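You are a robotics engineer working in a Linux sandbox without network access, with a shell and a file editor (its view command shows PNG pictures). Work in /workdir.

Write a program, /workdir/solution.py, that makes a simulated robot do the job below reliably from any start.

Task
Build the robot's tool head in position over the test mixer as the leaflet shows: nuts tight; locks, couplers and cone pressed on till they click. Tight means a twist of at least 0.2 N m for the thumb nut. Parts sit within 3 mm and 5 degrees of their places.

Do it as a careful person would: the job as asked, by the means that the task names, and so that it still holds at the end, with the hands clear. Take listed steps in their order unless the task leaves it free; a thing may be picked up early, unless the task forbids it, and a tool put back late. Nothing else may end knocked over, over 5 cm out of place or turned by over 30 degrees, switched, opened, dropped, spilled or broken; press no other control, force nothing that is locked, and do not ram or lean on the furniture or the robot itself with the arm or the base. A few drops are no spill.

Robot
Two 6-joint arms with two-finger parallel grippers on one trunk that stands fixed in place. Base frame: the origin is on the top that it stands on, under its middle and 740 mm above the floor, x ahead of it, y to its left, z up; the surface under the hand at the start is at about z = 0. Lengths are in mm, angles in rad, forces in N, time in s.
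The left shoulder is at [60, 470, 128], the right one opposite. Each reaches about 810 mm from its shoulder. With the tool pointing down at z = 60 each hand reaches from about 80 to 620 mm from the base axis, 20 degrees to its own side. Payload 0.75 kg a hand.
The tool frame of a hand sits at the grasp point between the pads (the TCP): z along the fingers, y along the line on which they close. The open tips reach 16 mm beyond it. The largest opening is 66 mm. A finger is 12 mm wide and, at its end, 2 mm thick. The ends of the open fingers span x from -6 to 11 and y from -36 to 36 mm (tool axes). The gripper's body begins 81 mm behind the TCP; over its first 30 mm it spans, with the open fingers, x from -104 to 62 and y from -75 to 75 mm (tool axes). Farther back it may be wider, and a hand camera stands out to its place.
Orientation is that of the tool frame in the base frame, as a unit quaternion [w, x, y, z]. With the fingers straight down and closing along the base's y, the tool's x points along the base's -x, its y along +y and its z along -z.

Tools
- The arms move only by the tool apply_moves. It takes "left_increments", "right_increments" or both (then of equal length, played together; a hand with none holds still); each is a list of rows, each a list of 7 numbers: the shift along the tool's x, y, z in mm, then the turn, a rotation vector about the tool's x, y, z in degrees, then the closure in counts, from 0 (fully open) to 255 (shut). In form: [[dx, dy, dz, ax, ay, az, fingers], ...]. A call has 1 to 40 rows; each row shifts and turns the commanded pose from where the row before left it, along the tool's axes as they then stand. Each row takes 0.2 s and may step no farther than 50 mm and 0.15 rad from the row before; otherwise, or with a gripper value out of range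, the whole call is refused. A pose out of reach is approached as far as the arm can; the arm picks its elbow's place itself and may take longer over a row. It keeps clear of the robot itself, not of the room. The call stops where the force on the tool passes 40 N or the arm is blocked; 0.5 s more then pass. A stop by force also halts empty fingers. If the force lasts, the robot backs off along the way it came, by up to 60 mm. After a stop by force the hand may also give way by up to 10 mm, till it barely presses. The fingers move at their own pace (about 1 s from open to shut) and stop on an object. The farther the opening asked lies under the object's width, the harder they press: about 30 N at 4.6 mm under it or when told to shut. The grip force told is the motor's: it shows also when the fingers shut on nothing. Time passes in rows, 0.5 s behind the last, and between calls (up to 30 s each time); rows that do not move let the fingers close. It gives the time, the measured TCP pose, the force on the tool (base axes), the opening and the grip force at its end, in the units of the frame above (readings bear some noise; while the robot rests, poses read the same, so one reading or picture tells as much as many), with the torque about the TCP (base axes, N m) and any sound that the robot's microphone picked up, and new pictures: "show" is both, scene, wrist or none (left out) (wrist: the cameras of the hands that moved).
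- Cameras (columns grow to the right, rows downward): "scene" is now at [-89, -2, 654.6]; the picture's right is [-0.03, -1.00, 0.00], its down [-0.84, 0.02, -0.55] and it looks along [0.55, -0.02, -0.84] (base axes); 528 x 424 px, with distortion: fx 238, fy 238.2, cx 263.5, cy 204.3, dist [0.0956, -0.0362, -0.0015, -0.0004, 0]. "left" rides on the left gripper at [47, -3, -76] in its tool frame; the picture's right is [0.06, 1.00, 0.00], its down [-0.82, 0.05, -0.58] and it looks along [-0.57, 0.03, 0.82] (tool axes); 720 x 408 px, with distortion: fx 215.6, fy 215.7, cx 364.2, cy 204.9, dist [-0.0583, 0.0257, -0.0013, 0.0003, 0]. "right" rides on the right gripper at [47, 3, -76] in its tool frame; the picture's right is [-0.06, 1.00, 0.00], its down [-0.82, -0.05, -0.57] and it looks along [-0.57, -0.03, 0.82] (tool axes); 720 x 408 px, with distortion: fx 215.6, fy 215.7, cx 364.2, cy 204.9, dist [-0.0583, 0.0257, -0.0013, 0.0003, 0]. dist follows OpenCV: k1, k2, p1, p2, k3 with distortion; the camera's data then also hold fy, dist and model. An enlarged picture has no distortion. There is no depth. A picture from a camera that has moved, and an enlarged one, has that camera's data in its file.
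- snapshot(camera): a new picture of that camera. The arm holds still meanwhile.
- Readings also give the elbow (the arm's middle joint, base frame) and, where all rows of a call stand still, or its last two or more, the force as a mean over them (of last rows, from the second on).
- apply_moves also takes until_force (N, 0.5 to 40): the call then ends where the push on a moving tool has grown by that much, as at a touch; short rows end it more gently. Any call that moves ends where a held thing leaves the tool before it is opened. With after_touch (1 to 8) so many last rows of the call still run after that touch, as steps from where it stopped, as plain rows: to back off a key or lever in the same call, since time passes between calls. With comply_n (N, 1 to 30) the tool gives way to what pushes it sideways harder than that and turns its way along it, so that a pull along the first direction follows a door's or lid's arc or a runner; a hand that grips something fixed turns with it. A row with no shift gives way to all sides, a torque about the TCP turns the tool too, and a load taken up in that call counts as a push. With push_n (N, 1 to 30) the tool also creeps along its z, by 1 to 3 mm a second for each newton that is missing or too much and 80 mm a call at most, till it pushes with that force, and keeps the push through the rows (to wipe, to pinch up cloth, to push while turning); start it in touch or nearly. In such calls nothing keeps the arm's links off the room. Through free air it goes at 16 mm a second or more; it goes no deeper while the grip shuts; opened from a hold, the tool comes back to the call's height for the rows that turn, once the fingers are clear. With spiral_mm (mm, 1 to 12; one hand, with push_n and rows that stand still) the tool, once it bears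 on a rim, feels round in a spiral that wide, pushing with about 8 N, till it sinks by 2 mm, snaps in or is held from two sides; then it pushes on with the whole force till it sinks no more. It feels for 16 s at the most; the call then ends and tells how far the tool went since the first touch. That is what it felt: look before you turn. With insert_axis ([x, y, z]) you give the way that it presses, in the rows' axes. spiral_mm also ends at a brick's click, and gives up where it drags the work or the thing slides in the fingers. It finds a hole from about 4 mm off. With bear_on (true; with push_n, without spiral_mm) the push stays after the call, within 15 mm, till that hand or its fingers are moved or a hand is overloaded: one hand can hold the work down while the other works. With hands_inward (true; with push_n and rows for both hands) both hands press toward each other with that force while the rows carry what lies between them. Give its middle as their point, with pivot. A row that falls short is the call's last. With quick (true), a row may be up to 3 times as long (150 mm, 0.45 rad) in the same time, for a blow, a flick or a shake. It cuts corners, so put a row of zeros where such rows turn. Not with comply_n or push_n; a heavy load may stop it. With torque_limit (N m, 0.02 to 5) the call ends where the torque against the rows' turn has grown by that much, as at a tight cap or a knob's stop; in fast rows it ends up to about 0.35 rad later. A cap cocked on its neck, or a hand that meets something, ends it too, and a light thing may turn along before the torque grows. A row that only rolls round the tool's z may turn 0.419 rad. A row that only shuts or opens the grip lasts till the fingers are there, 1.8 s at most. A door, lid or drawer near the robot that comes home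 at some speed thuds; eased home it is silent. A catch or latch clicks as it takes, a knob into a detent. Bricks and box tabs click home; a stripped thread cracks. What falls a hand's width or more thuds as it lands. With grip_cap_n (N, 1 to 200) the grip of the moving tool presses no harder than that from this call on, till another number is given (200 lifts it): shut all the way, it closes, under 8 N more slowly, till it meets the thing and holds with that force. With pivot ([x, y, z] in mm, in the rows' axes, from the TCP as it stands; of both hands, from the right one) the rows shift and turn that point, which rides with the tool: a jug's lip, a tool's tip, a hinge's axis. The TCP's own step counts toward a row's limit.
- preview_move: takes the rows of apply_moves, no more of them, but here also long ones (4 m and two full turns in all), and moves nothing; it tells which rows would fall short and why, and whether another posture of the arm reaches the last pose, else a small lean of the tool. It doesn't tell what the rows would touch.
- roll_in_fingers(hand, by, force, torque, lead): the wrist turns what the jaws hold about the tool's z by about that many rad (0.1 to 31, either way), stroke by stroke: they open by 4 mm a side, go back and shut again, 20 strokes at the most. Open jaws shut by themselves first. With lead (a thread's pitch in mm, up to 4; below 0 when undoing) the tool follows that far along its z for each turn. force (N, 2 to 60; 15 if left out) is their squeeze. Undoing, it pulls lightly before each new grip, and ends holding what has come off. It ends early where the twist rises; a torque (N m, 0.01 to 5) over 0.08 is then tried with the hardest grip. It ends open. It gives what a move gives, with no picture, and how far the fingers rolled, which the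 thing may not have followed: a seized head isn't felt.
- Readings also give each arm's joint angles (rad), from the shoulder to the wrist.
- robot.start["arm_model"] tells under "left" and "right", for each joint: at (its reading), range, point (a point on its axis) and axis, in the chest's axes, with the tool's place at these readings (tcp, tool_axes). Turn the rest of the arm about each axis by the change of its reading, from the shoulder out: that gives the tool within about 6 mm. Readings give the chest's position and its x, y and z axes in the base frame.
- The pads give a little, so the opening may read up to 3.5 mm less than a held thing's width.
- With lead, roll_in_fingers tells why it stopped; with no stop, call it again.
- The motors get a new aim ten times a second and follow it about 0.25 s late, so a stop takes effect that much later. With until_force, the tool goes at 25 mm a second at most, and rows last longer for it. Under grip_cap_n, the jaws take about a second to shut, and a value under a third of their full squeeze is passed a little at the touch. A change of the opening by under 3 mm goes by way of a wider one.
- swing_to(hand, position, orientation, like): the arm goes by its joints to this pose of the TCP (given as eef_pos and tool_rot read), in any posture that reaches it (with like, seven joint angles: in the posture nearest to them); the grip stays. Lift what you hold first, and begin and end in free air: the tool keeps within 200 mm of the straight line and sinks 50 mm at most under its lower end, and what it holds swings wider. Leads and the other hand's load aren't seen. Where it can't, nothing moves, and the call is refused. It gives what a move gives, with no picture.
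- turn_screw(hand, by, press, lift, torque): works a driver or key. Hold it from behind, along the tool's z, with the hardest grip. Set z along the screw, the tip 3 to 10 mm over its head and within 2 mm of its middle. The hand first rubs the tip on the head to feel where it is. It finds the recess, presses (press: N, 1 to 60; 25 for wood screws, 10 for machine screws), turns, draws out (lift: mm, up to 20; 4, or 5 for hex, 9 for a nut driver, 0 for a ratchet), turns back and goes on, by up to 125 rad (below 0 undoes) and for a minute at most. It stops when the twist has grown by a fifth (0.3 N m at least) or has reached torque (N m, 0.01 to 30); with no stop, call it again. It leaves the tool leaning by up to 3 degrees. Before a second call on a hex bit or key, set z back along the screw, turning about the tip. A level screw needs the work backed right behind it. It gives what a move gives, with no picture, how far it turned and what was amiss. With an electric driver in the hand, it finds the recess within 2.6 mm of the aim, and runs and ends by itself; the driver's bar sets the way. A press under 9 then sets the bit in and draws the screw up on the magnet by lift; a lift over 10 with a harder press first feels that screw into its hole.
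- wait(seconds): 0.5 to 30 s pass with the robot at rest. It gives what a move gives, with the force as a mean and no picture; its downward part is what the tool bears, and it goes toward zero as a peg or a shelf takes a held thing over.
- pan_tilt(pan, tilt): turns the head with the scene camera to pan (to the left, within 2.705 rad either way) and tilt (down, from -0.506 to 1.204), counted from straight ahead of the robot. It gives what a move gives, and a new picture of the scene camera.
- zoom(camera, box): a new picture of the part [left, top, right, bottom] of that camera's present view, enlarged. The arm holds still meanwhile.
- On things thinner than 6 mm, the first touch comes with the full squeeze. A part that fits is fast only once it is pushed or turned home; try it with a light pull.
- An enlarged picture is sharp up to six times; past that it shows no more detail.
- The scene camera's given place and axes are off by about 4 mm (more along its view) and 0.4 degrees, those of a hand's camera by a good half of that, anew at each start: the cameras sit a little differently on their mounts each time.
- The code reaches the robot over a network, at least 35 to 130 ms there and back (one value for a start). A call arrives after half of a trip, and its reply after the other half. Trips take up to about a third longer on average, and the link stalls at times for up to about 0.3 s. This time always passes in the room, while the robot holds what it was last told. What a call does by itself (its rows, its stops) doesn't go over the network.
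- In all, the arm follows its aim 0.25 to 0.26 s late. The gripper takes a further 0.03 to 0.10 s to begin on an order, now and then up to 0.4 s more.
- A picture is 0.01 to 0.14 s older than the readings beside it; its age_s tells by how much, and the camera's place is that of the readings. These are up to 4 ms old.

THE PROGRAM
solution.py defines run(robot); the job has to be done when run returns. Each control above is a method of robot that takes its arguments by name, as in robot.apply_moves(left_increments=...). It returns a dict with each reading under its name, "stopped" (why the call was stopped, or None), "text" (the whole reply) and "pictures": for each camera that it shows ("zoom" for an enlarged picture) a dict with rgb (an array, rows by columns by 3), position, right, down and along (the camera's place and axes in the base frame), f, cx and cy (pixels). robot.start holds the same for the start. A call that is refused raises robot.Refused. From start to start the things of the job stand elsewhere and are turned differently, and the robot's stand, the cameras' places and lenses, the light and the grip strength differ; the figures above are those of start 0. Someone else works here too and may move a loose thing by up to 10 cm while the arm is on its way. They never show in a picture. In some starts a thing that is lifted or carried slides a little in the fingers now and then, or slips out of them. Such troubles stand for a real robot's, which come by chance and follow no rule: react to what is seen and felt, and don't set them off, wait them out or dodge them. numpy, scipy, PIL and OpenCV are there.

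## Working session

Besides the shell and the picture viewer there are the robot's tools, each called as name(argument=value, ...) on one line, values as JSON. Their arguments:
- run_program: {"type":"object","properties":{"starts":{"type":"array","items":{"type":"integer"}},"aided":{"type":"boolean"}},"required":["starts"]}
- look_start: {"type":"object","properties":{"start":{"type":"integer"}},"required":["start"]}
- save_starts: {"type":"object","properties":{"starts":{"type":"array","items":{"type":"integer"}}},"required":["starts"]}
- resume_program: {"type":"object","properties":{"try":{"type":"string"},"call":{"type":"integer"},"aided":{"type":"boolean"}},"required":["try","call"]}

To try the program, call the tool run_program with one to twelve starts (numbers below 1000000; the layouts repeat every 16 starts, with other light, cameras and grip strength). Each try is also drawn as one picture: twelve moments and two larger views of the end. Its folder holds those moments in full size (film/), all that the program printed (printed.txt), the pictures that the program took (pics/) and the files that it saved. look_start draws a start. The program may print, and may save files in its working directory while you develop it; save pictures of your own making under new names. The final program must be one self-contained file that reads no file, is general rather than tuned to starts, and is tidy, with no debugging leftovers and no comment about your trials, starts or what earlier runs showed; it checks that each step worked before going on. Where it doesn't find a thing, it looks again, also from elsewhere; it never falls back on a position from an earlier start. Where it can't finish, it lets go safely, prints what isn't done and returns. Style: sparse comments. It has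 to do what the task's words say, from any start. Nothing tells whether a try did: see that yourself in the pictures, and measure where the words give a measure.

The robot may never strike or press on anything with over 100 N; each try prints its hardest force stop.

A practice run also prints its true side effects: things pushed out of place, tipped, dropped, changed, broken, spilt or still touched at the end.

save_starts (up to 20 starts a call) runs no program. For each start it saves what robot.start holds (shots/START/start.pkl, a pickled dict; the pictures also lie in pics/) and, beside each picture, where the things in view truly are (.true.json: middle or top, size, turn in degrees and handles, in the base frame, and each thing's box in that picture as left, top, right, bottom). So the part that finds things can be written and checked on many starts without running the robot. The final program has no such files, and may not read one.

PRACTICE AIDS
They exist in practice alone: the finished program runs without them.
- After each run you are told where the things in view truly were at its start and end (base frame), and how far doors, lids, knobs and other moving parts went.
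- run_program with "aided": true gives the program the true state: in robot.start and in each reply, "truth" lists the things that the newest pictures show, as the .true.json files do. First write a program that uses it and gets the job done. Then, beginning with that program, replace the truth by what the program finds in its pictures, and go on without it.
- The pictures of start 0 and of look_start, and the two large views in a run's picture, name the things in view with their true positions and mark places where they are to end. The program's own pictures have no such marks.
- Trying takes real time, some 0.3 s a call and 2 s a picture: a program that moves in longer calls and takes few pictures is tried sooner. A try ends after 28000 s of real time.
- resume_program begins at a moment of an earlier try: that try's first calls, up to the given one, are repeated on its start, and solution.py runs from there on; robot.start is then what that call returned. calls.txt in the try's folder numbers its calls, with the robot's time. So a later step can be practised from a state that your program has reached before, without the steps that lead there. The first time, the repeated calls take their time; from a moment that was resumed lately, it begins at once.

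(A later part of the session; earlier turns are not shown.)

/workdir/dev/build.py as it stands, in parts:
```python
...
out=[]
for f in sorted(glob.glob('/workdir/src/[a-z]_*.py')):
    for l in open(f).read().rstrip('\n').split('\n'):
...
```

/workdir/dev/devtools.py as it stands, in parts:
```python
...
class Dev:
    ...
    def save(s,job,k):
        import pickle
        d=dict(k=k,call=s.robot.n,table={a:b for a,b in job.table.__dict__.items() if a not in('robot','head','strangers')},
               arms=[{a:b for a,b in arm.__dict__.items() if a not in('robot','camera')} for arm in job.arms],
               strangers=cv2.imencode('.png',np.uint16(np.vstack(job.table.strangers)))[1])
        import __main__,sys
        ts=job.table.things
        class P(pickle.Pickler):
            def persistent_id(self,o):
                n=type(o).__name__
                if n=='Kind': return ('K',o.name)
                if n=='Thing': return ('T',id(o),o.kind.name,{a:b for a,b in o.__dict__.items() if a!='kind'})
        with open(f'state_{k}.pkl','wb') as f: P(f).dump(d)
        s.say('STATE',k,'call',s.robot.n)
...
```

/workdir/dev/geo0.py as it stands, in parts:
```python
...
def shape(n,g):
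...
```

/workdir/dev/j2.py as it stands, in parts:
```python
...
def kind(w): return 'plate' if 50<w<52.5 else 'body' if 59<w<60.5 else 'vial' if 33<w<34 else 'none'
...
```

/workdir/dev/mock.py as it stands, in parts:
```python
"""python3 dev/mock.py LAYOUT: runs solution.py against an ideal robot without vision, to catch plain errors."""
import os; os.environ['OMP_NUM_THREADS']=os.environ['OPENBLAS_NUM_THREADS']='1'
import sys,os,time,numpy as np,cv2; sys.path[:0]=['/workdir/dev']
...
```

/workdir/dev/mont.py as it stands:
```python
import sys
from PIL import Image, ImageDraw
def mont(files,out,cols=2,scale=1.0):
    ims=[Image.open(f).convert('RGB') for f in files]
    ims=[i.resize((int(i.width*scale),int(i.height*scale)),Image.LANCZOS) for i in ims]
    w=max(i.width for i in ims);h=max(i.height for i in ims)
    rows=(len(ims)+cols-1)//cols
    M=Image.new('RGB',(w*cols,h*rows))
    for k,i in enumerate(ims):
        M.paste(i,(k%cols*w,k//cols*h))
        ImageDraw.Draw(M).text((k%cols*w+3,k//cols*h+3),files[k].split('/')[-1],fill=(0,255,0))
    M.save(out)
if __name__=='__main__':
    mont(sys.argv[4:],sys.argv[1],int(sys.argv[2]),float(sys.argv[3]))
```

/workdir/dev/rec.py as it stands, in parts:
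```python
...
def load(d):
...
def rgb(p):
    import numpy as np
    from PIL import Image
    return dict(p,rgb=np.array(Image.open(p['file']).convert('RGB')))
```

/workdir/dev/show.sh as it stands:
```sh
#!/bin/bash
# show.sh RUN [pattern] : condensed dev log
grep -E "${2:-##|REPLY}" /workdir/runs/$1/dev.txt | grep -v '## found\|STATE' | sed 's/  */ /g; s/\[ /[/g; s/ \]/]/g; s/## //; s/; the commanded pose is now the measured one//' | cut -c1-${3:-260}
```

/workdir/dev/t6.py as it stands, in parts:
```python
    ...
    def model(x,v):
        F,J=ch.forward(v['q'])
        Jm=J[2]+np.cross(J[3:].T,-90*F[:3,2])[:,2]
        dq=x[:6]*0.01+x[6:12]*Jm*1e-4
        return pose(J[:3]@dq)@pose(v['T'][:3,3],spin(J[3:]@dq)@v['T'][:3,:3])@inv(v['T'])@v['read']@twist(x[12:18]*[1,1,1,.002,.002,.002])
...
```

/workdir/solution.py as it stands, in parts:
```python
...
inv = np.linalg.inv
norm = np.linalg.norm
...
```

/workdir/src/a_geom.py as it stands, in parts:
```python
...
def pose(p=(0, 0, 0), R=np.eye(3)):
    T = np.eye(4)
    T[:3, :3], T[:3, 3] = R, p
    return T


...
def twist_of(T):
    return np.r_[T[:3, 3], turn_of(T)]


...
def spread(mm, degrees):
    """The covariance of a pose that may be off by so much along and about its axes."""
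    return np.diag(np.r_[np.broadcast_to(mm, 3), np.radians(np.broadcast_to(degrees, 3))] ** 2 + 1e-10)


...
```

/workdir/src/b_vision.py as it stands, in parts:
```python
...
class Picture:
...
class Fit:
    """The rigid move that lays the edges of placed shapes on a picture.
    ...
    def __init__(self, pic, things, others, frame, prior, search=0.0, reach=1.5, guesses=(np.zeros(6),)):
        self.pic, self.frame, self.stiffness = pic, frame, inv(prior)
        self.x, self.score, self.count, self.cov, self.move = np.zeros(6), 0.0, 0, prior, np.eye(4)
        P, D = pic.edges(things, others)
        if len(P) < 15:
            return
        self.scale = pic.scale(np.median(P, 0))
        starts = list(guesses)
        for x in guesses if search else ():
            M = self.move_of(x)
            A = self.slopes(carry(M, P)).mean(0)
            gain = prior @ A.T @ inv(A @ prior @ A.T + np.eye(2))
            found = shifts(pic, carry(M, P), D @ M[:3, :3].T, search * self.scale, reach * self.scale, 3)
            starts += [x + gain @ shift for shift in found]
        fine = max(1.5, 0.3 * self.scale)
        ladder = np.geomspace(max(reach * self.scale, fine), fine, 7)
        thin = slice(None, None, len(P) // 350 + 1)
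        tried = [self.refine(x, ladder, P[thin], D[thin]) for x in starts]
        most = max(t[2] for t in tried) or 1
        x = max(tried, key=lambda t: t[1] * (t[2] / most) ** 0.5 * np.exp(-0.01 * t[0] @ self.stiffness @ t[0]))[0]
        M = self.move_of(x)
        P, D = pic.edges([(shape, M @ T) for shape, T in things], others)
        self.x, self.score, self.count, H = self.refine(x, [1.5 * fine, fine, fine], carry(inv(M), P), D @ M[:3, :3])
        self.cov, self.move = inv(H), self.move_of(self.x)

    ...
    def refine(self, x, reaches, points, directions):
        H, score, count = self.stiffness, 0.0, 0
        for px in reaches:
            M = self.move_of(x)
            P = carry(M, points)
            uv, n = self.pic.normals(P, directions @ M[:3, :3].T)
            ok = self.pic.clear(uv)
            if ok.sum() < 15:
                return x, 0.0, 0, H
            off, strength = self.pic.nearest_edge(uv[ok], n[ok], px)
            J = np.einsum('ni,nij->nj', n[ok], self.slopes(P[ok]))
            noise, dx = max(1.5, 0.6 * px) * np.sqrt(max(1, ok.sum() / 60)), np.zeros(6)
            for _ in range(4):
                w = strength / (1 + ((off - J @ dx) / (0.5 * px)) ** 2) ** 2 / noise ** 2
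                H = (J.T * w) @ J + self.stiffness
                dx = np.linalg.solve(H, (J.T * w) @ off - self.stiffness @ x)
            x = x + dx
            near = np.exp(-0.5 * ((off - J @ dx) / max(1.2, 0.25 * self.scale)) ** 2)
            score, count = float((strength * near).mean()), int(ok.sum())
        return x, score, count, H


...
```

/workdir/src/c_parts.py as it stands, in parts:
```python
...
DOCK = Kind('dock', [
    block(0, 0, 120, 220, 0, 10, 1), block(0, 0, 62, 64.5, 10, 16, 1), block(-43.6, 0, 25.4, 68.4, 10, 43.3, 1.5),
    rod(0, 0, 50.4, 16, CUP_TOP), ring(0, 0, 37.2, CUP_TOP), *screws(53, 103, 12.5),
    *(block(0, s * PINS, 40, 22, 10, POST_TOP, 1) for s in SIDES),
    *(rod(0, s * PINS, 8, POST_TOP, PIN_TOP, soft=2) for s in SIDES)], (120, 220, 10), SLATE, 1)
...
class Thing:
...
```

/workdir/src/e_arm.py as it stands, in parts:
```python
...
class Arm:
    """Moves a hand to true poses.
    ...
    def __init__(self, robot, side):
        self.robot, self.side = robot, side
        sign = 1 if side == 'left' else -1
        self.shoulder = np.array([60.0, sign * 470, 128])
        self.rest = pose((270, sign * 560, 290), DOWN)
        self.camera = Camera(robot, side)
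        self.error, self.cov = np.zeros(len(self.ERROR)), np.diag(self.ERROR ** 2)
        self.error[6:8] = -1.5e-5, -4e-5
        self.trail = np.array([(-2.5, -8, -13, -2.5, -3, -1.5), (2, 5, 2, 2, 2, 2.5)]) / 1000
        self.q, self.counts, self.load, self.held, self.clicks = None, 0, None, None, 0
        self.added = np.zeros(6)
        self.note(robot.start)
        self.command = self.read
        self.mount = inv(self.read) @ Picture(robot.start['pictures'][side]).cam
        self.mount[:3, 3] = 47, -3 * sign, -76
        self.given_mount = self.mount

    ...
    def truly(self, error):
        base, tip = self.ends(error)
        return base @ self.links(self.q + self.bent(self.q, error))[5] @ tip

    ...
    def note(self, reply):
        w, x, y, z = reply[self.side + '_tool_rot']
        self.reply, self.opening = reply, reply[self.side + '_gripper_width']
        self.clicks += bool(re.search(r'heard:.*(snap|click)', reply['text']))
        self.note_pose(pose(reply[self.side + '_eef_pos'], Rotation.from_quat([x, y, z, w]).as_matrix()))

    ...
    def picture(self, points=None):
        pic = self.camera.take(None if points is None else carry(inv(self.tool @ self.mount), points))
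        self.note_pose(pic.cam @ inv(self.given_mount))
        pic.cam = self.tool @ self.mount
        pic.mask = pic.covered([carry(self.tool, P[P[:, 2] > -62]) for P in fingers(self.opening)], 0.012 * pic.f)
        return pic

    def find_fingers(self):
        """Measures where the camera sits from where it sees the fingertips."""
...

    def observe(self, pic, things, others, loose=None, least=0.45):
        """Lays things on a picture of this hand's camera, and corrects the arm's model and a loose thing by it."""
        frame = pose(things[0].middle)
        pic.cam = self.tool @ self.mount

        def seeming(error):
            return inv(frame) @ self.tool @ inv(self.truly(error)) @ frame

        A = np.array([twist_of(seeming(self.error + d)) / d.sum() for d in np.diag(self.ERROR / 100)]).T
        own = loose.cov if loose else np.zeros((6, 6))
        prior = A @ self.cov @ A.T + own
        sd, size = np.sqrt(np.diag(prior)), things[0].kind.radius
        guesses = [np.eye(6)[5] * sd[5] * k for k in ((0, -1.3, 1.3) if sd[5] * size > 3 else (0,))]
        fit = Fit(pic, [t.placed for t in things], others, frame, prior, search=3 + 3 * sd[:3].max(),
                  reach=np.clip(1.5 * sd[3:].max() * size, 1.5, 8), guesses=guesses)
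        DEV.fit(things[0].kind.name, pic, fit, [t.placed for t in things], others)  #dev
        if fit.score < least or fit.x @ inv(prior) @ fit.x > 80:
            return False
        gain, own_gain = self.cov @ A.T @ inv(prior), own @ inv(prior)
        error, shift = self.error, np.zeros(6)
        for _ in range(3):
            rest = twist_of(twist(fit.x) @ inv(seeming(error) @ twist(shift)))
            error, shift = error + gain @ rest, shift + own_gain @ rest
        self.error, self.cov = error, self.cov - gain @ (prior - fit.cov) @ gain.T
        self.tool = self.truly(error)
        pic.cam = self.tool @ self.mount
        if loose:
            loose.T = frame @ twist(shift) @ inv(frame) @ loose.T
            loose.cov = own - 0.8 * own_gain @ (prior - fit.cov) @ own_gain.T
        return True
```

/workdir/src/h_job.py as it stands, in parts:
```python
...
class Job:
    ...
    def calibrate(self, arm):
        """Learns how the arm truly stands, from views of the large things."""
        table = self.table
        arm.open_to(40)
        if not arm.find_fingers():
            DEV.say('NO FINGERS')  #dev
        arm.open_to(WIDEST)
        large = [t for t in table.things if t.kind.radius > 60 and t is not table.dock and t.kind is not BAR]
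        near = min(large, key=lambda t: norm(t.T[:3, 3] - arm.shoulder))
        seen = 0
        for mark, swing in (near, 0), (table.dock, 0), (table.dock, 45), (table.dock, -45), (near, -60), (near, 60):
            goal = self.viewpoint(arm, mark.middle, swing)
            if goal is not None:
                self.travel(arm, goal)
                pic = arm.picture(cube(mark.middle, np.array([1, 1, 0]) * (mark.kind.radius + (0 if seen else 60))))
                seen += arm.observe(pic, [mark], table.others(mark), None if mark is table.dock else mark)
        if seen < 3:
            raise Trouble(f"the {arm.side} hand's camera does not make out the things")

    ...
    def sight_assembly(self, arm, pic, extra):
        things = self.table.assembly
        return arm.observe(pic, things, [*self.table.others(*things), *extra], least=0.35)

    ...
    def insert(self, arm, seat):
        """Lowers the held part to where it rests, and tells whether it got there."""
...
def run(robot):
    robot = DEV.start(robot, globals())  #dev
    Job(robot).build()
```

View /workdir/runs/022_start2/film.png

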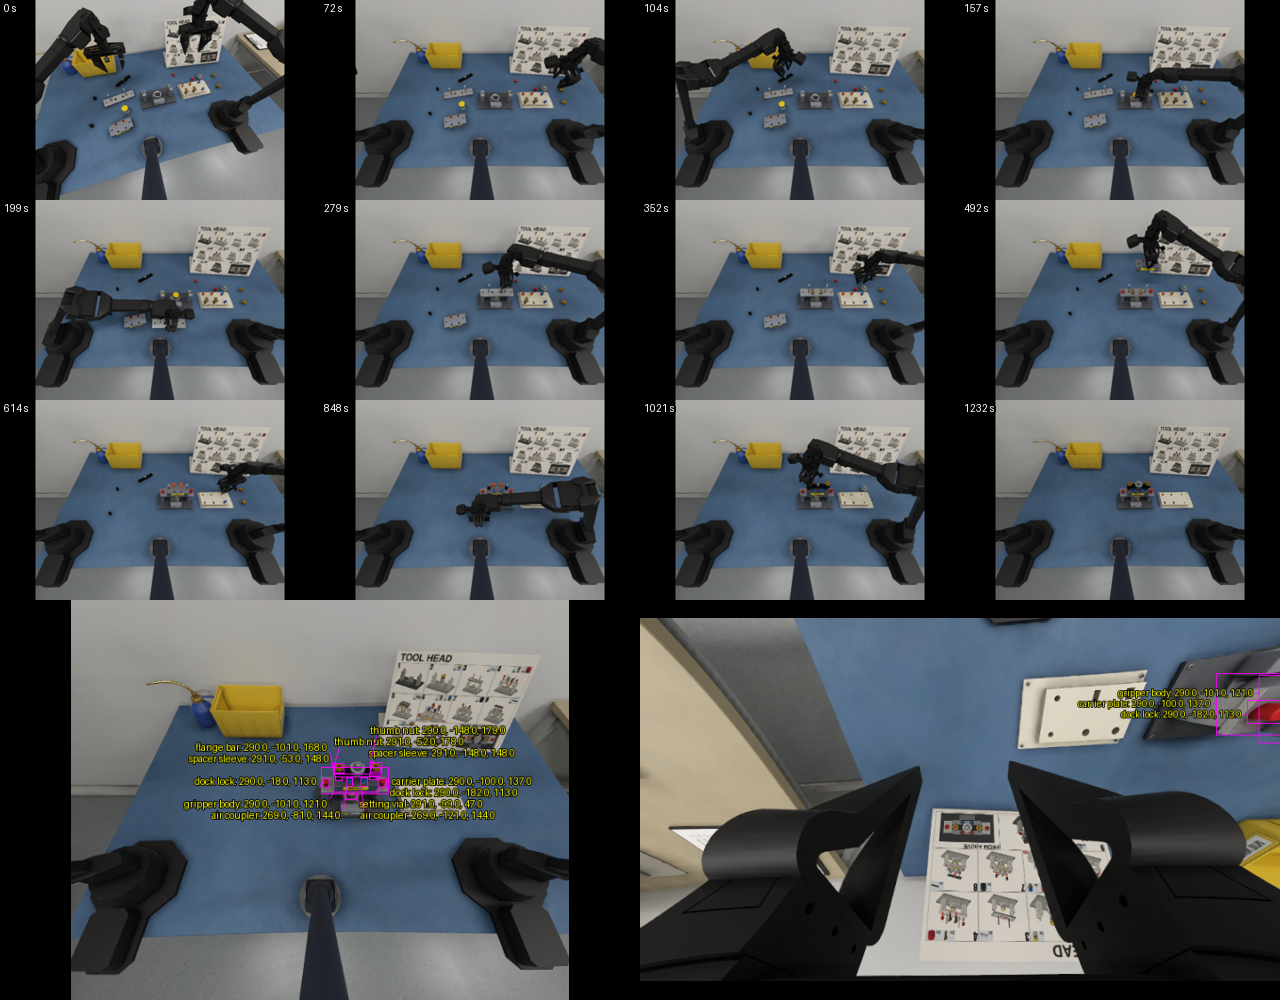

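```bash
cd /workdir && python3 - <<'E'
import sys; sys.path.insert(0,'dev')
import rec,re
L=rec.load('runs/022_start2')
for n in [500,502,503,504,531,533,534,535,536,537]:
    name,kw,r=L[n]
    print(n,name,{k:v for k,v in kw.items() if 'incr' not in k},' | '.join(l.replace('right_','') for l in r['text'].split('\n') if not re.match('left|chest|head|right_elbow',l)))
E
```

```text
500 apply_moves {} clock: 911.3 | eef_pos: [291.1, -144.0, 192.2] | tool_rot: [0.018, -0.493, 0.87, -0.026] | wrist_force: [1.6, 1.4, 6.2] | wrist_torque: [-0.26, 0.28, -0.02] | gripper_width: 25.9 | finger_force: 25.2 | joint angles: [0.986, 0.133, 0.0, 1.525, -0.063, 1.475, -0.04] | right joints allow a turn about the tool's z of: [2.967, -2.967]
502 apply_moves {} clock: 912.6 | eef_pos: [291.5, -143.5, 192.4] | tool_rot: [0.02, -0.495, 0.868, -0.026] | wrist_force: [-6.5, -10.5, -7.4] | wrist_torque: [0.29, -0.24, 0.03] | gripper_width: 25.9 | finger_force: 24.5 | joint angles: [0.986, 0.134, 0.0, 1.522, -0.063, 1.475, -0.045] | right joints allow a turn about the tool's z of: [2.967, -2.967]
503 roll_in_fingers {'hand': 'right', 'by': 31.0, 'force': 20.0, 'torque': 0.3, 'lead': 1.0} clock: 969.2 | eef_pos: [290.7, -143.8, 240.7] | tool_rot: [0.026, 0.843, 0.537, 0.012] | wrist_force: [-4.5, -7.5, -7.4] | wrist_torque: [0.33, -0.2, 0.04] | gripper_width: 65.0 | finger_force: 0.0 | joint angles: [0.983, 0.136, 0.0, 1.358, -0.056, 1.644, 2.985] | stopped: the force on the tool changed by as much as was asked; the commanded pose is now the measured one | fingers rolled: 4.887 | strokes: 3
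504 roll_in_fingers {'hand': 'right', 'by': 31.0, 'force': 20.0, 'torque': 0.3, 'lead': 1.0} clock: 972.8 | eef_pos: [291.6, -143.9, 241.4] | tool_rot: [0.025, 0.843, 0.537, 0.014] | wrist_force: [-2.3, -3.3, -4.4] | mean force: [-1.7, -1.82, -2.99] | wrist_torque: [0.28, -0.21, -0.03] | gripper_width: 0.0 | finger_force: 13.8 | joint angles: [0.983, 0.136, 0.0, 1.356, -0.058, 1.644, 2.985] | fingers rolled: 0.0 | strokes: 0 | stopped: the jaws are shut, and hold nothing
531 apply_moves {} clock: 1019.6 | eef_pos: [290.3, -46.8, 192.6] | tool_rot: [0.022, -0.489, 0.872, -0.022] | wrist_force: [-1.9, -6.1, 2.8] | wrist_torque: [0.13, 0.09, 0.09] | gripper_width: 25.5 | finger_force: 24.7 | joint angles: [1.098, 0.433, 0.0, 1.084, -0.061, 1.614, 0.072] | right joints allow a turn about the tool's z of: [2.967, -3.142]
533 apply_moves {} clock: 1020.9 | eef_pos: [290.6, -46.0, 192.6] | tool_rot: [0.02, -0.488, 0.872, -0.024] | wrist_force: [-9.9, -21.6, -9.6] | wrist_torque: [0.38, -0.01, 0.01] | gripper_width: 25.5 | finger_force: 25.0 | joint angles: [1.098, 0.442, 0.0, 1.07, -0.061, 1.625, 0.073] | right joints allow a turn about the tool's z of: [2.967, -3.142]
534 roll_in_fingers {'hand': 'right', 'by': 31.0, 'force': 20.0, 'torque': 0.3, 'lead': 1.0} clock: 1048.2 | eef_pos: [290.9, -44.7, 191.8] | tool_rot: [0.019, 0.833, 0.553, 0.012] | wrist_force: [-1.6, 0.5, 2.2] | wrist_torque: [-0.31, -0.05, 0.02] | gripper_width: 26.0 | finger_force: 17.8 | joint angles: [1.093, 0.45, 0.0, 1.056, -0.045, 1.634, 3.058] | fingers rolled: 2.88 | strokes: 5 | stopped: the arm has no room for the strokes
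535 roll_in_fingers {'hand': 'right', 'by': 31.0, 'force': 20.0, 'torque': 0.3, 'lead': 1.0} clock: 1101.6 | eef_pos: [292.7, -43.8, 190.0] | tool_rot: [0.017, 0.835, 0.55, 0.005] | wrist_force: [4.1, 11.2, 0.1] | wrist_torque: [-0.04, 0.11, 0.01] | gripper_width: 25.8 | finger_force: 19.6 | joint angles: [1.086, 0.464, 0.0, 1.038, -0.035, 1.644, 3.06] | fingers rolled: 0.052 | strokes: 3 | stopped: the arm has no room for the strokes
536 roll_in_fingers {'hand': 'right', 'by': 31.0, 'force': 20.0, 'torque': 0.3, 'lead': 1.0} clock: 1127.4 | eef_pos: [292.5, -41.3, 173.7] | tool_rot: [0.016, 0.831, 0.555, 0.009] | wrist_force: [-5.8, -6.3, 0.3] | wrist_torque: [0.25, -0.1, 0.14] | gripper_width: 27.0 | finger_force: 17.9 | joint angles: [1.089, 0.464, 0.0, 1.094, -0.037, 1.583, 3.051] | fingers rolled: 0.052 | strokes: 3 | stopped: the arm has no room for the strokes
537 roll_in_fingers {'hand': 'right', 'by': 31.0, 'force': 20.0, 'torque': 0.3, 'lead': 1.0} clock: 1158.1 | eef_pos: [292.0, -41.9, 173.5] | tool_rot: [0.014, 0.83, 0.557, 0.006] | wrist_force: [-0.2, 3.8, 1.5] | wrist_torque: [-0.29, 0.02, 0.18] | gripper_width: 27.2 | finger_force: 18.6 | joint angles: [1.087, 0.464, 0.0, 1.098, -0.03, 1.583, 3.046] | fingers rolled: 0.052 | strokes: 3 | stopped: the arm has no room for the strokes
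```

```bash
cd /workdir && dev/show.sh 022_start0 | tail -4; grep went runs/022_start0/dev.txt | tail -3| cut -c1-100; tail -3 runs/022_start0/calls.txt; echo; dev/show.sh 022_start3 | tail -3; grep "fit#" runs/022_start3/dev.txt | tail -4| sed 's/  */ /g'; echo;  dev/show.sh 022_start6 | grep -v "gripped\|stands\|pressed"| tail -22; tail -2 runs/022_start6/dev.txt | sed 's/  */ /g'
```

```text
[64] checked setting vial 0.77 [-0.4 -0.1 0.1]
[64] carry carrier plate left 3.44 [366.5 208.4 -0.] [135. 0. 0.] lean 0.00 yaw -95.21 -90.00
[71] gripped carrier plate 51.60
[74] REPLY stopped in row 14 (left hand): the held thing left the tool
[70]   went l [367.2 205.9  18. ] miss [ 0.  -0.5  0. ] [-0.  -0.2  0.2] dq [-1.6 -0.4  0.5  1.7 -2.
[72]   went l [366.8 205.   23.9] miss [ 1.6 -1.8  0.2] [-0.3 -0.2 -0.2] dq [-0.1  2.6 -5.  -1.4 -3.
[73]   went l [368.3 203.3  69. ] miss [ 0.9 -1.   1.1] [-0.2  0.1 -0.2] dq [ 1.8  1.2 -6.  -4.6  3.
72 164.8 s apply_moves
73 166.3 s apply_moves
74 169.9 s apply_moves

[38] carry setting vial right 0.69 [235.9 60.2 -0.] [285.9 -99.6 16.] lean 10.00 yaw 75.00 60.08
[53] gripped setting vial 33.10
[42] fit#15 setting vial 0.74 168 x [ 5. -3.3 0.2 0.1 0.1 0. ] sd [0.2 0.3 0.9 0.3 0.3 0.3]
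[44] fit#16 setting vial 0.62 292 x [ 1.4 -1. 0.3 0.1 0.1 0. ] sd [0.1 0.2 0.4 0.2 0.2 0.3]
[57] fit#17 held setting vial 0.72 194 x [ 0.7 0. -0. -0.1 0.4 0. ] sd [0.2 0.1 0.3 0.3 0.4 0.5]
[57] fit#18 dock 0.34 463 x [ 0.9 0.3 0. 0. -0. -0. ] sd [0.3 0.3 0.6 0.2 0.2 0.2]

[108] carry gripper finger right 0.87 [263.9 -332. 6.] [289.1 -116.9 58.] lean 0.00 yaw 86.90 89.99
[127] lowered gripper finger [0.4 0.9 0.5]
[132] checked gripper finger 0.80 [0.2 0.2 1.]
[132] carry gripper finger right 1.21 [263.9 -277.4 6.] [289.1 -69.9 58.] lean 0.00 yaw -90.24 89.99
[150] lowered gripper finger [0.4 0.3 45.9]
[151] REPLY the right tool went since the first touch: [2.4, 1.6, -1.7]
[151] felt gripper finger [4.2 5.3 44.5]
[161] lowered gripper finger [0.3 0.3 46.4]
[162] REPLY the right tool went since the first touch: [-1.2, -1.7, -45.4] / stopped in row 2 (right hand): it sank and bears again, or is held from two sides
[162] felt gripper finger [-0.4 -0.2 0.7]
[167] checked gripper finger 0.92 [-0.2 -0.2 0.3]
[167] carry dock lock right 1.43 [380.6 -239.2 -0.] [289.1 -11.4 104.] lean 10.00 yaw 105.00 89.99
[194] lowered dock lock [-0.4 0.6 1.8]
[196] REPLY heard: snap
[200] checked dock lock 0.68 [-0. 0.1 0.4]
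[200] carry dock lock right 2.63 [430.2 -345.4 -0.] [289.1 -175.4 104.] lean 15.00 yaw 150.00 89.99
[217] REPLY heard: snap
[218] lowered dock lock [-0.7 -0.3 1.7]
[223] checked dock lock 0.80 [-0.4 0.4 1.5]
[223] carry gripper body left 3.39 [150. 199.1 0.] [160. 0. 0.] lean 0.00 yaw -105.33 -90.00
[241] carry gripper body right 0.19 [159.8 -0.9 0.] [289.1 -93.4 104.] lean 0.00 yaw 90.15 89.99
[247] TROUBLE the gripper body is not where it was
[253] ## found spacer sleeve [185.1 315.7 -0. ] -0.00
[253] plan gripper body picks [inf inf inf inf inf inf inf inf inf inf inf inf inf inf inf inf inf inf inf inf inf inf inf inf inf inf inf inf] puts [0.1 inf 0.6 inf 0.5 inf 1. inf 1.6 inf inf inf 3.4 inf inf 4.4 6. inf inf 6.4 0.9 inf 1.4 inf inf 4.1 3.7 inf]
```

```bash
cd /workdir && grep "fit#" runs/022_start3/dev.txt | sed 's/  */ /g; s/\[ /[/g; s/ \]/]/g; s/sd.*//' ; grep "found dock\|found tray\|found carr\|found gripper b" runs/022_start3/dev.txt; cd runs/022_start3/fits; python3 ../../../dev/mont.py ../../../dev/m.png 2 1 001.jpg 002.jpg 003.jpg 018.jpg
```

```text
[9] fit#1 fingers 0.91 187 x [-2.2 1.1 0.6 0. -0. -0.] 
[12] fit#2 tray 0.79 339 x [-16.3 15.9 -5.8 1.2 2.4 0.9] 
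[14] fit#3 dock 0.62 585 x [4.6 -6.1 0.9 0.2 0.7 -0.3] 
[16] fit#4 dock 0.62 572 x [0.5 0.4 0.1 0.1 -0.1 0.1] 
[18] fit#5 dock 0.66 591 x [-0.3 -0.1 -0.1 0.1 0.2 0.] 
[20] fit#6 tray 0.80 438 x [-0.3 3.1 0.2 0.1 0.1 0.1] 
[22] fit#7 tray 0.67 354 x [1.9 -1.9 0.2 -0.1 -0.1 0.3] 
[24] fit#8 fingers 0.98 183 x [1.4 -1.5 -1.9 -0. 0. 0.] 
[28] fit#9 gripper body 0.85 255 x [-12. 10.5 -5.4 0.5 1. -0.3] 
[30] fit#10 dock 0.71 674 x [3.5 -0. -2.1 -0.2 1.1 -0.5] 
[32] fit#11 dock 0.80 660 x [-0.6 -0.8 -2.4 0.1 0.7 -0.2] 
[34] fit#12 dock 0.81 714 x [1.1 -1. 1. -0.2 0.1 0.] 
[36] fit#13 gripper body 0.91 305 x [-0.2 0.1 1.3 -0. 0.1 0.1] 
[38] fit#14 gripper body 0.86 428 x [-1.5 0.3 0.2 0. 0.1 -0.] 
[42] fit#15 setting vial 0.74 168 x [5. -3.3 0.2 0.1 0.1 0.] 
[44] fit#16 setting vial 0.62 292 x [1.4 -1. 0.3 0.1 0.1 0.] 
[57] fit#17 held setting vial 0.72 194 x [0.7 0. -0. -0.1 0.4 0.] 
[57] fit#18 dock 0.34 463 x [0.9 0.3 0. 0. -0. -0.] 
[7] ## found dock [285.9 -99.6  -0. ] 0.08
[7] ## found tray [ 291.2 -357.9   -0. ] 0.05
[7] ## found carrier plate [320.4 119.   -0. ] 8.80
[7] ## found gripper body [138.3 106.1  -0. ] 13.04
[7] ## found dock lock [ 429.6 -193.9   -0. ] 0.00
[7] ## found dock lock [ 432.4 -292.    -0. ] 0.00
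```

View /workdir/dev/m.png

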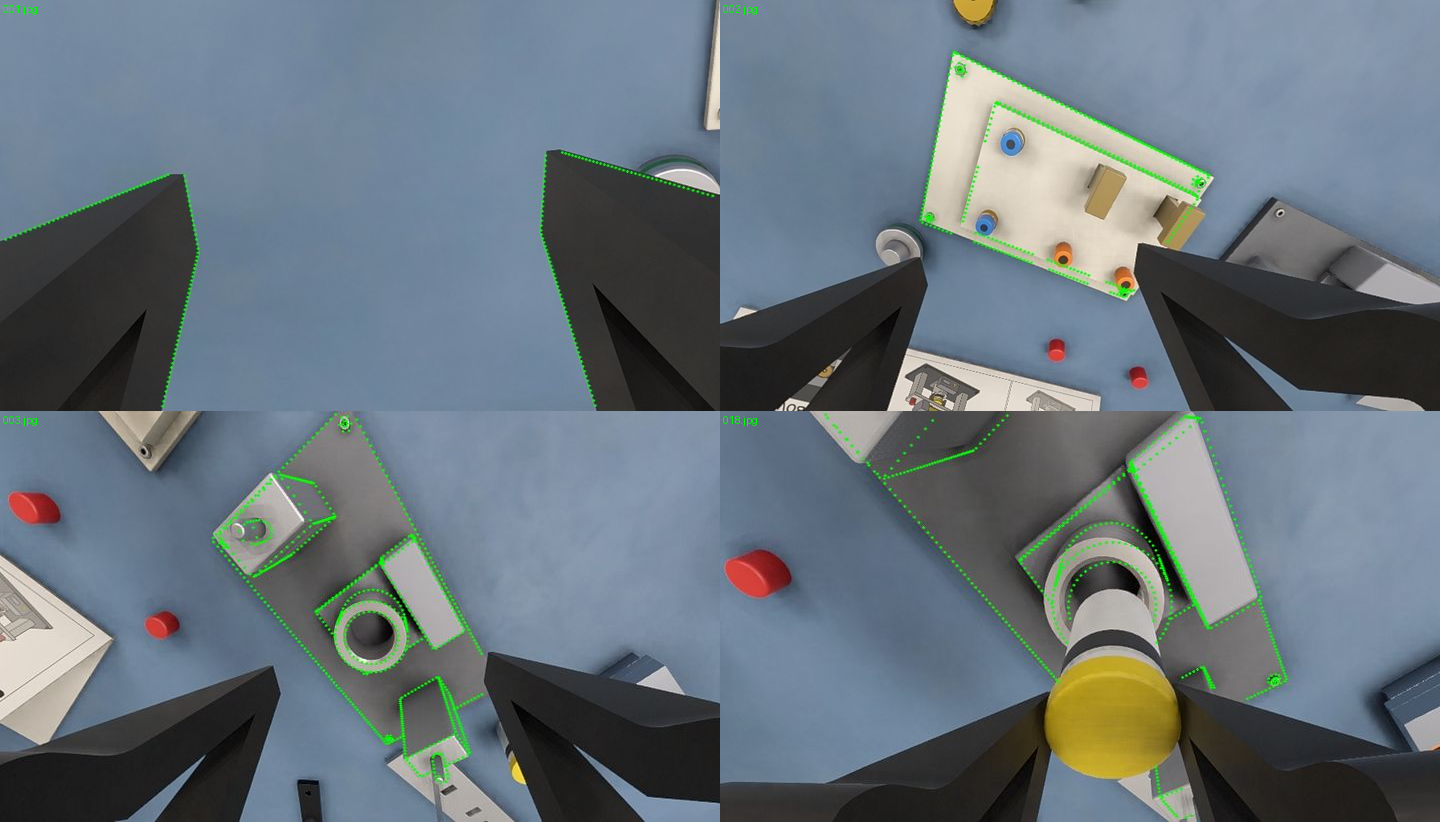

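```bash
cd /workdir && cat > dev/cal.py <<'E'
"""Replays the observations of runs: python3 dev/cal.py N run..."""
import os; os.environ['OMP_NUM_THREADS']=os.environ['OPENBLAS_NUM_THREADS']='1'
import sys,glob,pickle,time; sys.path[:0]=['/workdir/dev','/workdir/src']
import rec, e_arm
from e_arm import *
KINDS={k.name:k for k in globals().values() if isinstance(k,Kind)}
def kind_of(shape):
    return min(KINDS.values(),key=lambda k:abs(len(k.shape)-len(shape))*100+norm(k.shape[0][2]-shape[0][2]))
def replay(d,N):
    L=rec.load(d); R=type('R',(),{})(); R.start=dict(L[0][2],pictures={c:rec.rgb(p) for c,p in L[0][2]['pictures'].items()})
    arms={s:Arm(R,s) for s in('left','right')}; loose={}; out=[]; got=[]
    DEV.fit=lambda name,pic,fit,*a:got.append(fit)
    for f in sorted(glob.glob(d+'/fits/*.pkl'))[:N]:
        F=pickle.load(open(f,'rb')); n=F['call']
        if F['name'].startswith(('held','check')): continue
        while L[n][0]!='zoom': n-=1
        arm=arms[L[n][1]['camera']]; m=n
        while 'left_eef_pos' not in L[m][2]: m-=1
        arm.note(L[m][2]); arm.camera.take=lambda p=None:Picture(rec.rgb(L[n][2]['pictures']['zoom']))
        if F['name']=='fingers': arm.find_fingers(); out.append('|'); continue
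        things=[Thing(kind_of(s),T) for s,T in F['things']]; t=things[0]
        if t.kind is not DOCK:
            old=next((o for o in loose.get(t.kind,[]) if norm(o.T[:3,3]-t.T[:3,3])<12),None)
            if old: t=things[0]=old
            else: loose.setdefault(t.kind,[]).append(t)
        ok=arm.observe(arm.picture(),things,F['others'],None if t.kind is DOCK else t,**({'least':0.35} if n>40 and t.kind is DOCK else {}))
        out.append(f"{t.kind.name.split()[-1][:2]}{F['score']*100:.0f}>{got[-1].score*100:.0f}{'' if ok else '!'}")
    return out
if __name__=='__main__':
    for r in sys.argv[2:]:
        t0=time.time(); print(r,*replay('/workdir/runs/'+r,int(sys.argv[1])),f'{time.time()-t0:.0f}s',flush=True)
E
python3 - <<'E'
s=open('/workdir/src/e_arm.py').read()
a=s.index("        own = loose.cov if loose"); b=s.index("        if fit.score < least")
s=s[:a]+'''        own = loose.cov if loose else np.zeros((6, 6))
        size, fit = things[0].kind.radius, None
        for doubt in (0,) if loose else (0, 0.03, 0.4):
            wider = self.cov + doubt * np.diag(self.ERROR ** 2)
            spreads = A @ wider @ A.T + own
            sd = np.sqrt(np.diag(spreads))
            guesses = [np.zeros(6), *(np.eye(6)[k] * sd[k] * s for k in (3, 4, 5) for s in (-1.3, 1.3) if sd[k] * size > 2.5)]
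            tried = Fit(pic, [t.placed for t in things], others, frame, spreads, search=3 + 3 * sd[:3].max(),
                        reach=np.clip(1.5 * sd[3:].max() * size, 1.5, 8), guesses=guesses)
            if not fit or tried.score > fit.score + 0.07 and tried.count > 150:
                fit, cov, prior = tried, wider, spreads
            if fit.score > 0.76:
                break
        DEV.fit(things[0].kind.name, pic, fit, [t.placed for t in things], others)  #dev
'''+s[b:]
s=s.replace("gain, own_gain = self.cov @ A.T","gain, own_gain = cov @ A.T").replace("error, self.cov - gain","error, cov - gain")
open('/workdir/src/e_arm.py','w').write(s)
E
export MALLOC_TRIM_THRESHOLD_=1000000000 MALLOC_MMAP_THRESHOLD_=1000000000; python3 dev/cal.py 19 022_start3 022_start0 022_start2 022_start6 019_start1
```

```text
022_start3 | tr79>79 do62>62 do62>62 do66>67 tr80>80 tr67>67 | bo85>85 do71>71 do80>79 do81>81 bo91>91 bo86>86 vi74>74 vi62>62 do34>73 7s
022_start0 | tr84>84 do75>74 do77>77 do76>76 tr81>81 tr90>90 | bo77>77 do78>79 do82>82 do81>80 bo83>83 bo90>90 vi78>79 vi69>68 do80>80 5s
022_start2 | tr87>87 do83>83 do83>83 do80>80 tr91>91 tr89>89 | bo87>87 do81>81 do80>80 do85>85 bo91>91 bo89>89 vi78>78 vi70>70 do77>77 3s
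022_start6 | tr86>86 do77>77 do80>80 do80>80 tr88>88 tr91>91 | bo79>78 do68>78 do74>80 do79>82 bo79>80 bo88>89 vi81>82 vi70>70 do77>77 5s
019_start1 | tr90>90 do78>78 do85>85 do82>82 tr93>94 tr95>95 | bo83>83 do71>71 do79>79 do76>77 bo85>85 bo76>76 vi82>82 vi69>69 do78>78 6s
```

```bash
cd /workdir && cat > dev/fitlib.py <<'E'
import os; os.environ['OMP_NUM_THREADS']=os.environ['OPENBLAS_NUM_THREADS']='1'
import sys,glob,pickle,time; sys.path[:0]=['/workdir/dev','/workdir/src']
import rec,draw
from e_arm import *
np.set_printoptions(precision=1,suppress=True,linewidth=200)
K6=np.array([1,1,1,57.3,57.3,57.3]); _L={}
def getfit(run,k):
    d='/workdir/runs/'+run
    if d not in _L: _L[d]=rec.load(d)
    L=_L[d]; F=pickle.load(open(f'{d}/fits/{k:03d}.pkl','rb'))
    base=int(open(d+'/dev.txt').readline().split(']')[0][1:]); base=base if base>30 else 0
    n=F['call']-base
    while L[n][0]!='zoom': n-=1
    pic=Picture(rec.rgb(L[n][2]['pictures']['zoom'])); pic.cam=F['cam']; pic.mask=cv2.imdecode(F['mask'],0)>0
    return pic,F
E
python3 - <<'E'
import sys; sys.path.insert(0,'/workdir/dev')
from fitlib import *
for k in (2,3,4):
    pic,F=getfit('022_start3',k); rng=np.random.default_rng(0); out=[]
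    fr=F['move']@F['frame']; th=[(s,F['move']@T) for s,T in F['things']]
    for i in range(30):
        g=rng.normal(size=6)*np.array([3,3,6,.05,.05,.02])
        f=Fit(pic,th,F['others'],fr,spread(15,5),search=15,reach=5,guesses=[g]); out.append((f.score,f.x*K6))
    out.sort(key=lambda o:-o[0]); print(k,[round(o[0],2) for o in out][:15],out[0][1])
E
```

```text
2 [0.92, 0.92, 0.92, 0.92, 0.92, 0.92, 0.92, 0.92, 0.92, 0.92, 0.92, 0.92, 0.92, 0.92, 0.92] [-0.1 -0.7  2.7  3.   0.9  0.1]
3 [0.82, 0.82, 0.82, 0.82, 0.82, 0.82, 0.82, 0.82, 0.82, 0.82, 0.82, 0.82, 0.82, 0.82, 0.82] [ 0.6 -1.4  1.4  1.8  1.5  0.5]
4 [0.84, 0.84, 0.84, 0.84, 0.84, 0.84, 0.84, 0.84, 0.84, 0.84, 0.84, 0.84, 0.84, 0.84, 0.84] [ 1.3 -1.8  2.4  2.   1.5  0.5]
```

```bash
cd /workdir && python3 - <<'E'
s=open('/workdir/src/e_arm.py').read()
a=s.index("    def observe(")
s=s[:a]+'''    def observe(self, pic, things, others, loose=None, least=0.45, trusted=0.0):
        """Lays things on a picture of this hand's camera, and corrects the arm's model and a loose thing by it.

        A fit that scores less than trusted is tried again without regard to the model.
        """
        frame, placed, cov = pose(things[0].middle), [t.placed for t in things], self.cov
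        pic.cam = self.tool @ self.mount

        def seeming(error):
            return inv(frame) @ self.tool @ inv(self.truly(error)) @ frame

        A = np.array([twist_of(seeming(self.error + d)) / d.sum() for d in np.diag(self.ERROR / 100)]).T
        own = loose.cov if loose else np.zeros((6, 6))
        prior = A @ cov @ A.T + own
        sd, size = np.sqrt(np.diag(prior)), things[0].kind.radius
        guesses = [np.eye(6)[5] * sd[5] * k for k in ((0, -1.3, 1.3) if sd[5] * size > 3 else (0,))]
        fit = Fit(pic, placed, others, frame, prior, search=3 + 3 * sd[:3].max(),
                  reach=np.clip(1.5 * sd[3:].max() * size, 1.5, 8), guesses=guesses)
        if fit.score < trusted:
            guesses = [fit.x + (0, 0, 0, a, b, 0) for a, b in ((0, 0), (0.05, 0), (-0.05, 0), (0, 0.05), (0, -0.05))]
            free = Fit(pic, placed, others, frame, spread(25, 5), search=10, reach=4, guesses=guesses)
            if free.score > max(0.6, fit.score + 0.05) and free.count > 150:
                for doubt in 0.001 * 3.0 ** np.arange(7):
                    if free.x @ inv(prior + free.cov) @ free.x > 12:
                        cov = self.cov + doubt * np.diag(self.ERROR ** 2)
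                        prior = A @ cov @ A.T + own
                fit = Fit(pic, placed, others, frame, prior, reach=0.5, guesses=[free.x])
        DEV.fit(things[0].kind.name, pic, fit, placed, others)  #dev
'''+s[s.index("        if fit.score < least"):]
open('/workdir/src/e_arm.py','w').write(s)
s=open('/workdir/dev/cal.py').read()
s=s.replace("**({'least':0.35} if n>40 and t.kind is DOCK else {})","**({'least':0.35,'trusted':0.7} if n>40 and t.kind is DOCK else {'trusted':1} if n<39 else {})")
open('/workdir/dev/cal.py','w').write(s)
s=open('/workdir/src/h_job.py').read()
s=s.replace("None if mark is table.dock else mark)","None if mark is table.dock else mark, trusted=1)").replace("*extra], least=0.35)","*extra], least=0.35, trusted=0.7)")
open('/workdir/src/h_job.py','w').write(s)
E
export MALLOC_TRIM_THRESHOLD_=1000000000 MALLOC_MMAP_THRESHOLD_=1000000000; python3 dev/cal.py 19 022_start3 022_start0 022_start6 019_start1 016_start0 & python3 dev/cal.py 190 022_start2; wait
```

```text
022_start3 | tr79>79 do62>56 do62>67 do66>70 tr80>84 tr67>77 | bo85>85 do71>71 do80>79 do81>81 bo91>91 bo86>86 vi74>78 vi62>68 do34>66 12s
022_start0 | tr84>84 do75>75 do77>77 do76>76 tr81>81 tr90>90 | bo77>77 do78>78 do82>82 do81>81 bo83>83 bo90>90 vi78>78 vi69>69 do80>80 6s
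022_start6 | tr86>86 do77>77 do80>80 do80>80 tr88>88 tr91>91 | bo79>64 do68>69 do74>74 do79>79 bo79>78 bo88>86 vi81>81 vi70>70 do77>77 6s
019_start1 | tr90>90 do78>78 do85>85 do82>82 tr93>93 tr95>95 | bo83>83 do71>71 do79>77 do76>73 bo85>84 bo76>73 vi82>82 vi69>69 do78>78 6s
016_start0 | tr84>84 do74>74 do75>77 do75>75 tr81>81 tr90>90 | bo76>76 do78>79 do82>82 do80>81 bo84>84 bo90>90 vi75>76 vi70>69 do79>79 6s
022_start2 | tr87>87 do83>82 do83>83 do80>81 tr91>91 tr89>89 | bo87>87 do81>81 do80>80 do85>85 bo91>91 bo89>89 vi78>78 vi70>70 do77>77 do76>76 do79>79 pl88>88 pl78>78 pl95>94 pl92>92 do80>80 do80>80 do83>83 fi79>79 fi86>86 do83>83 do73>73 do83>84 fi87>87 fi87>87 do88>88 do87>87 do91>91 lo75>75 lo76>77 do87>87 do75>74 do82>82 lo81>80 lo76>77 do88>88 do85>85 do86>86 bo91>92 bo90>90 bo90>90 bo89>89 do89>89 do89>89 do89>89 se74>74 se73>72 do76>76 do64>70 do78>81 se72>70 se72>72 do78>80 do70>70 do76>76 co80>80 co73>74 do74>75 do68>70 do74>75 co80>82 co76>77 do82>82 do59>61 do70>71 sl82>82 sl79>79 do74>74 do62>61 do63>64 sl88>88 sl86>86 sl89>88 sl83>83 do77>77 do69>72 do66>69 ba88>88 ba85>84 ba84>85 ba90>90 do80>83 do78>79 do81>82 nu82>83 nu80>81 do77>78 do73>74 do80>80 nu82>83 nu81>81 do76>78 do74>76 do72>73 co62>63 co51>52 do69>69 do61>61 do64>63 71s
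```

```bash
cd /workdir && python3 - <<'E'
import sys; sys.path.insert(0,'/workdir/dev')
from fitlib import *
for run,k in (('022_start3',2),('022_start3',3),('022_start6',9),('022_start6',10)):
    pic,F=getfit(run,k); x0=twist_of(inv(F['frame'])@F['move']@F['frame']); print(k,x0*K6)
    for reach in (3,4,6,9):
        out=[]
        for a,b in ((0, 0), (0.05, 0), (-0.05, 0), (0, 0.05), (0, -0.05)):
            f=Fit(pic,F['things'],F['others'],F['frame'],spread(25,5),search=10,reach=reach,guesses=[x0+(0,0,0,a,b,0)]); out.append(f)
        f=max(out,key=lambda f:f.score); print('  ',reach,[round(o.score,2) for o in out],f.x*K6,f.x@inv(F['prior'])@f.x)
E
```

```text
2 [-16.3  15.9  -5.8   1.2   2.4   0.9]
   3 [0.92, 0.92, 0.92, 0.92, 0.92] [-16.3  15.1  -3.2   4.2   3.3   1. ] 11.786440279589021
   4 [0.92, 0.92, 0.92, 0.92, 0.92] [-16.3  15.1  -3.2   4.2   3.3   1. ] 11.791674967403406
   6 [0.92, 0.92, 0.92, 0.92, 0.92] [-16.3  15.1  -3.2   4.2   3.3   1. ] 11.794534492782978
   9 [0.92, 0.92, 0.92, 0.92, 0.92] [-16.3  15.1  -3.2   4.2   3.3   1. ] 11.81047917645975
3 [ 4.6 -6.1  0.9  0.2  0.7 -0.3]
   3 [0.82, 0.82, 0.82, 0.82, 0.82] [ 5.2 -7.6  2.3  2.   2.2  0.2] 14.256591769769514
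   4 [0.82, 0.82, 0.82, 0.82, 0.82] [ 5.2 -7.6  2.2  2.   2.2  0.2] 14.214018077549945
   6 [0.82, 0.82, 0.82, 0.82, 0.82] [ 5.2 -7.6  2.3  2.   2.2  0.2] 14.205523826747918
   9 [0.82, 0.82, 0.82, 0.82, 0.82] [ 5.2 -7.6  2.3  2.   2.2  0.2] 14.217092735666812
9 [ 9.8 -0.6 -6.1  0.7 -1.  -2.5]
   3 [0.79, 0.79, 0.79, 0.79, 0.79] [ 9.9 -0.6 -6.6  0.6 -0.8 -2.6] 2.3116307628406045
   4 [0.84, 0.84, 0.84, 0.79, 0.85] [11.7 -1.2 -8.1 -1.  -5.8 -2.8] 20.231290114064773
   6 [0.84, 0.84, 0.85, 0.84, 0.84] [11.7 -1.2 -8.1 -1.  -5.9 -2.8] 20.47022523410384
   9 [0.84, 0.84, 0.84, 0.85, 0.84] [11.7 -1.2 -8.1 -1.  -5.8 -2.8] 20.278659629767542
10 [-2.6 -2.5 -1.6  0.2 -0.6 -0.6]
   3 [0.78, 0.78, 0.78, 0.78, 0.78] [-2.9 -3.  -1.9  1.  -1.6 -0.7] 5.741316902195436
   4 [0.79, 0.79, 0.78, 0.78, 0.78] [-2.9 -3.  -1.8  1.  -1.6 -0.7] 5.742004609094643
   6 [0.78, 0.78, 0.78, 0.78, 0.78] [-2.9 -3.  -1.8  1.  -1.6 -0.7] 5.7585176050021545
   9 [0.79, 0.78, 0.78, 0.79, 0.78] [-2.9 -3.  -1.8  1.  -1.6 -0.7] 5.746364449916836
```

```bash
cd /workdir && python3 - <<'E'
def sub(f,a,b):
    s=open(f).read(); assert a in s,(f,a); open(f,'w').write(s.replace(a,b))
sub('src/b_vision.py',"noise, dx = max(1.5, 0.6 * px) * np.sqrt(max(1, ok.sum() / 60)), np.zeros(6)","noise, dx = max(0.5, 0.2 * self.scale) * px / self.fine * np.sqrt(max(1, ok.sum() / 60)), np.zeros(6)")
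sub('src/b_vision.py',"        fine = max(1.5, 0.3 * self.scale)\n","        fine = self.fine = max(1.5, 0.3 * self.scale)\n")
sub('src/h_job.py',"None if mark is table.dock else mark, trusted=1)","None if mark is table.dock else mark,\n                                    trusted=mark.kind.radius > 100)")
sub('dev/cal.py',"{'trusted':1} if n<39","{'trusted':t.kind.radius>100} if n<39")
E
export MALLOC_TRIM_THRESHOLD_=1000000000 MALLOC_MMAP_THRESHOLD_=1000000000; python3 dev/cal.py 19 022_start3 022_start0 022_start6 019_start1 016_start0 015_start1 & python3 dev/cal.py 190 022_start2; wait
```

```text
022_start3 | tr79>91 do62>82 do62>83 do66>83 tr80>92 tr67>96 | bo85>87 do71>78 do80>82 do81>84 bo91>92 bo86>88 vi74>84 vi62>68 do34>74 7s
022_start0 | tr84>84 do75>76 do77>78 do76>76 tr81>81 tr90>90 | bo77>79 do78>79 do82>83 do81>83 bo83>85 bo90>90 vi78>82 vi69>73 do80>82 5s
022_start6 | tr86>90 do77>80 do80>82 do80>80 tr88>89 tr91>93 | bo79>80 do68>76 do74>80 do79>82 bo79>81 bo88>89 vi81>83 vi70>70 do77>80 5s
019_start1 | tr90>92 do78>80 do85>84 do82>82 tr93>94 tr95>95 | bo83>85 do71>84 do79>85 do76>87 bo85>94 bo76>90 vi82>82 vi69>70 do78>78 5s
016_start0 | tr84>84 do74>75 do75>78 do75>76 tr81>81 tr90>90 | bo76>79 do78>79 do82>84 do80>83 bo84>85 bo90>90 vi75>79 vi70>72 do79>80 5s
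015_start1 | 0s
022_start2 | tr87>93 do83>84 do83>85 do80>82 tr91>93 tr89>90 | bo87>89 do81>83 do80>83 do85>85 bo91>93 bo89>90 vi78>80 vi70>73 do77>80 do76>79 do79>79 pl88>96 pl78>95 pl95>96 pl92>94 do80>82 do80>81 do83>84 fi79>84 fi86>89 do83>87 do73>78 do83>87 fi87>90 fi87>89 do88>90 do87>90 do91>91 lo75>76 lo76>76 do87>88 do75>80 do82>83 lo81>79 lo76>77 do88>88 do85>86 do86>87 bo91>91 bo90>90 bo90>92 bo89>90 do89>90 do89>90 do89>89 se74>75 se73>73 do76>83 do64>71 do78>83 se72>72 se72>72 do78>80 do70>71 do76>77 co80>81 co73>74 do74>78 do68>72 do74>79 co80>83 co76>77 do82>85 do59>64 do70>74 sl82>82 sl79>80 do74>79 do62>72 do63>72 sl88>89 sl86>86 sl89>88 sl83>83 do77>80 do69>74 do66>69 ba88>88 ba85>85 ba84>85 ba90>90 do80>85 do78>80 do81>84 nu82>85 nu80>81 do77>82 do73>78 do80>80 nu82>83 nu81>81 do76>81 do74>80 do72>73 co62>62 co51>52 do69>73 do61>65 do64>67 61s
```

```bash
cd /workdir && grep "fit#" runs/022_start2/dev.txt | tail -9 | sed 's/  */ /g; s/\[ /[/g; s/ \]/]/g; s/sd.*//'; cd runs/022_start2/fits; ls *.jpg | tail -8 | sed -n '1p;2p;6p;8p' | xargs python3 ../../../dev/mont.py ../../../dev/m.png 2 1
```

```text
[546] fit#173 changer cone 0.62 261 x [0.3 -0.1 0. 0. -0. -0.] 
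[548] fit#174 changer cone 0.51 473 x [0. 0.2 -0. 0. -0. 0.] 
[556] fit#175 held changer cone 0.60 181 x [-0.3 0.1 -0. -0. 0. 0.] 
[556] fit#176 dock 0.69 578 x [0.1 -0.1 0. -0. -0. -0.] 
[558] fit#177 held changer cone 0.52 288 x [-0.2 0. -0. 0. -0. -0.] 
[558] fit#178 dock 0.61 820 x [-0.2 -0. 0. -0. 0. 0.] 
[562] fit#179 held changer cone 0.52 288 x [-0.1 -0. -0. -0. 0. 0.] 
[566] fit#180 dock 0.64 739 x [0. -0. -0. -0. -0. -0.] 
[566] fit#181 check changer cone 0.52 213 x [-0.1 0.2 -0.7 0.1 -0.1 0.] 
```

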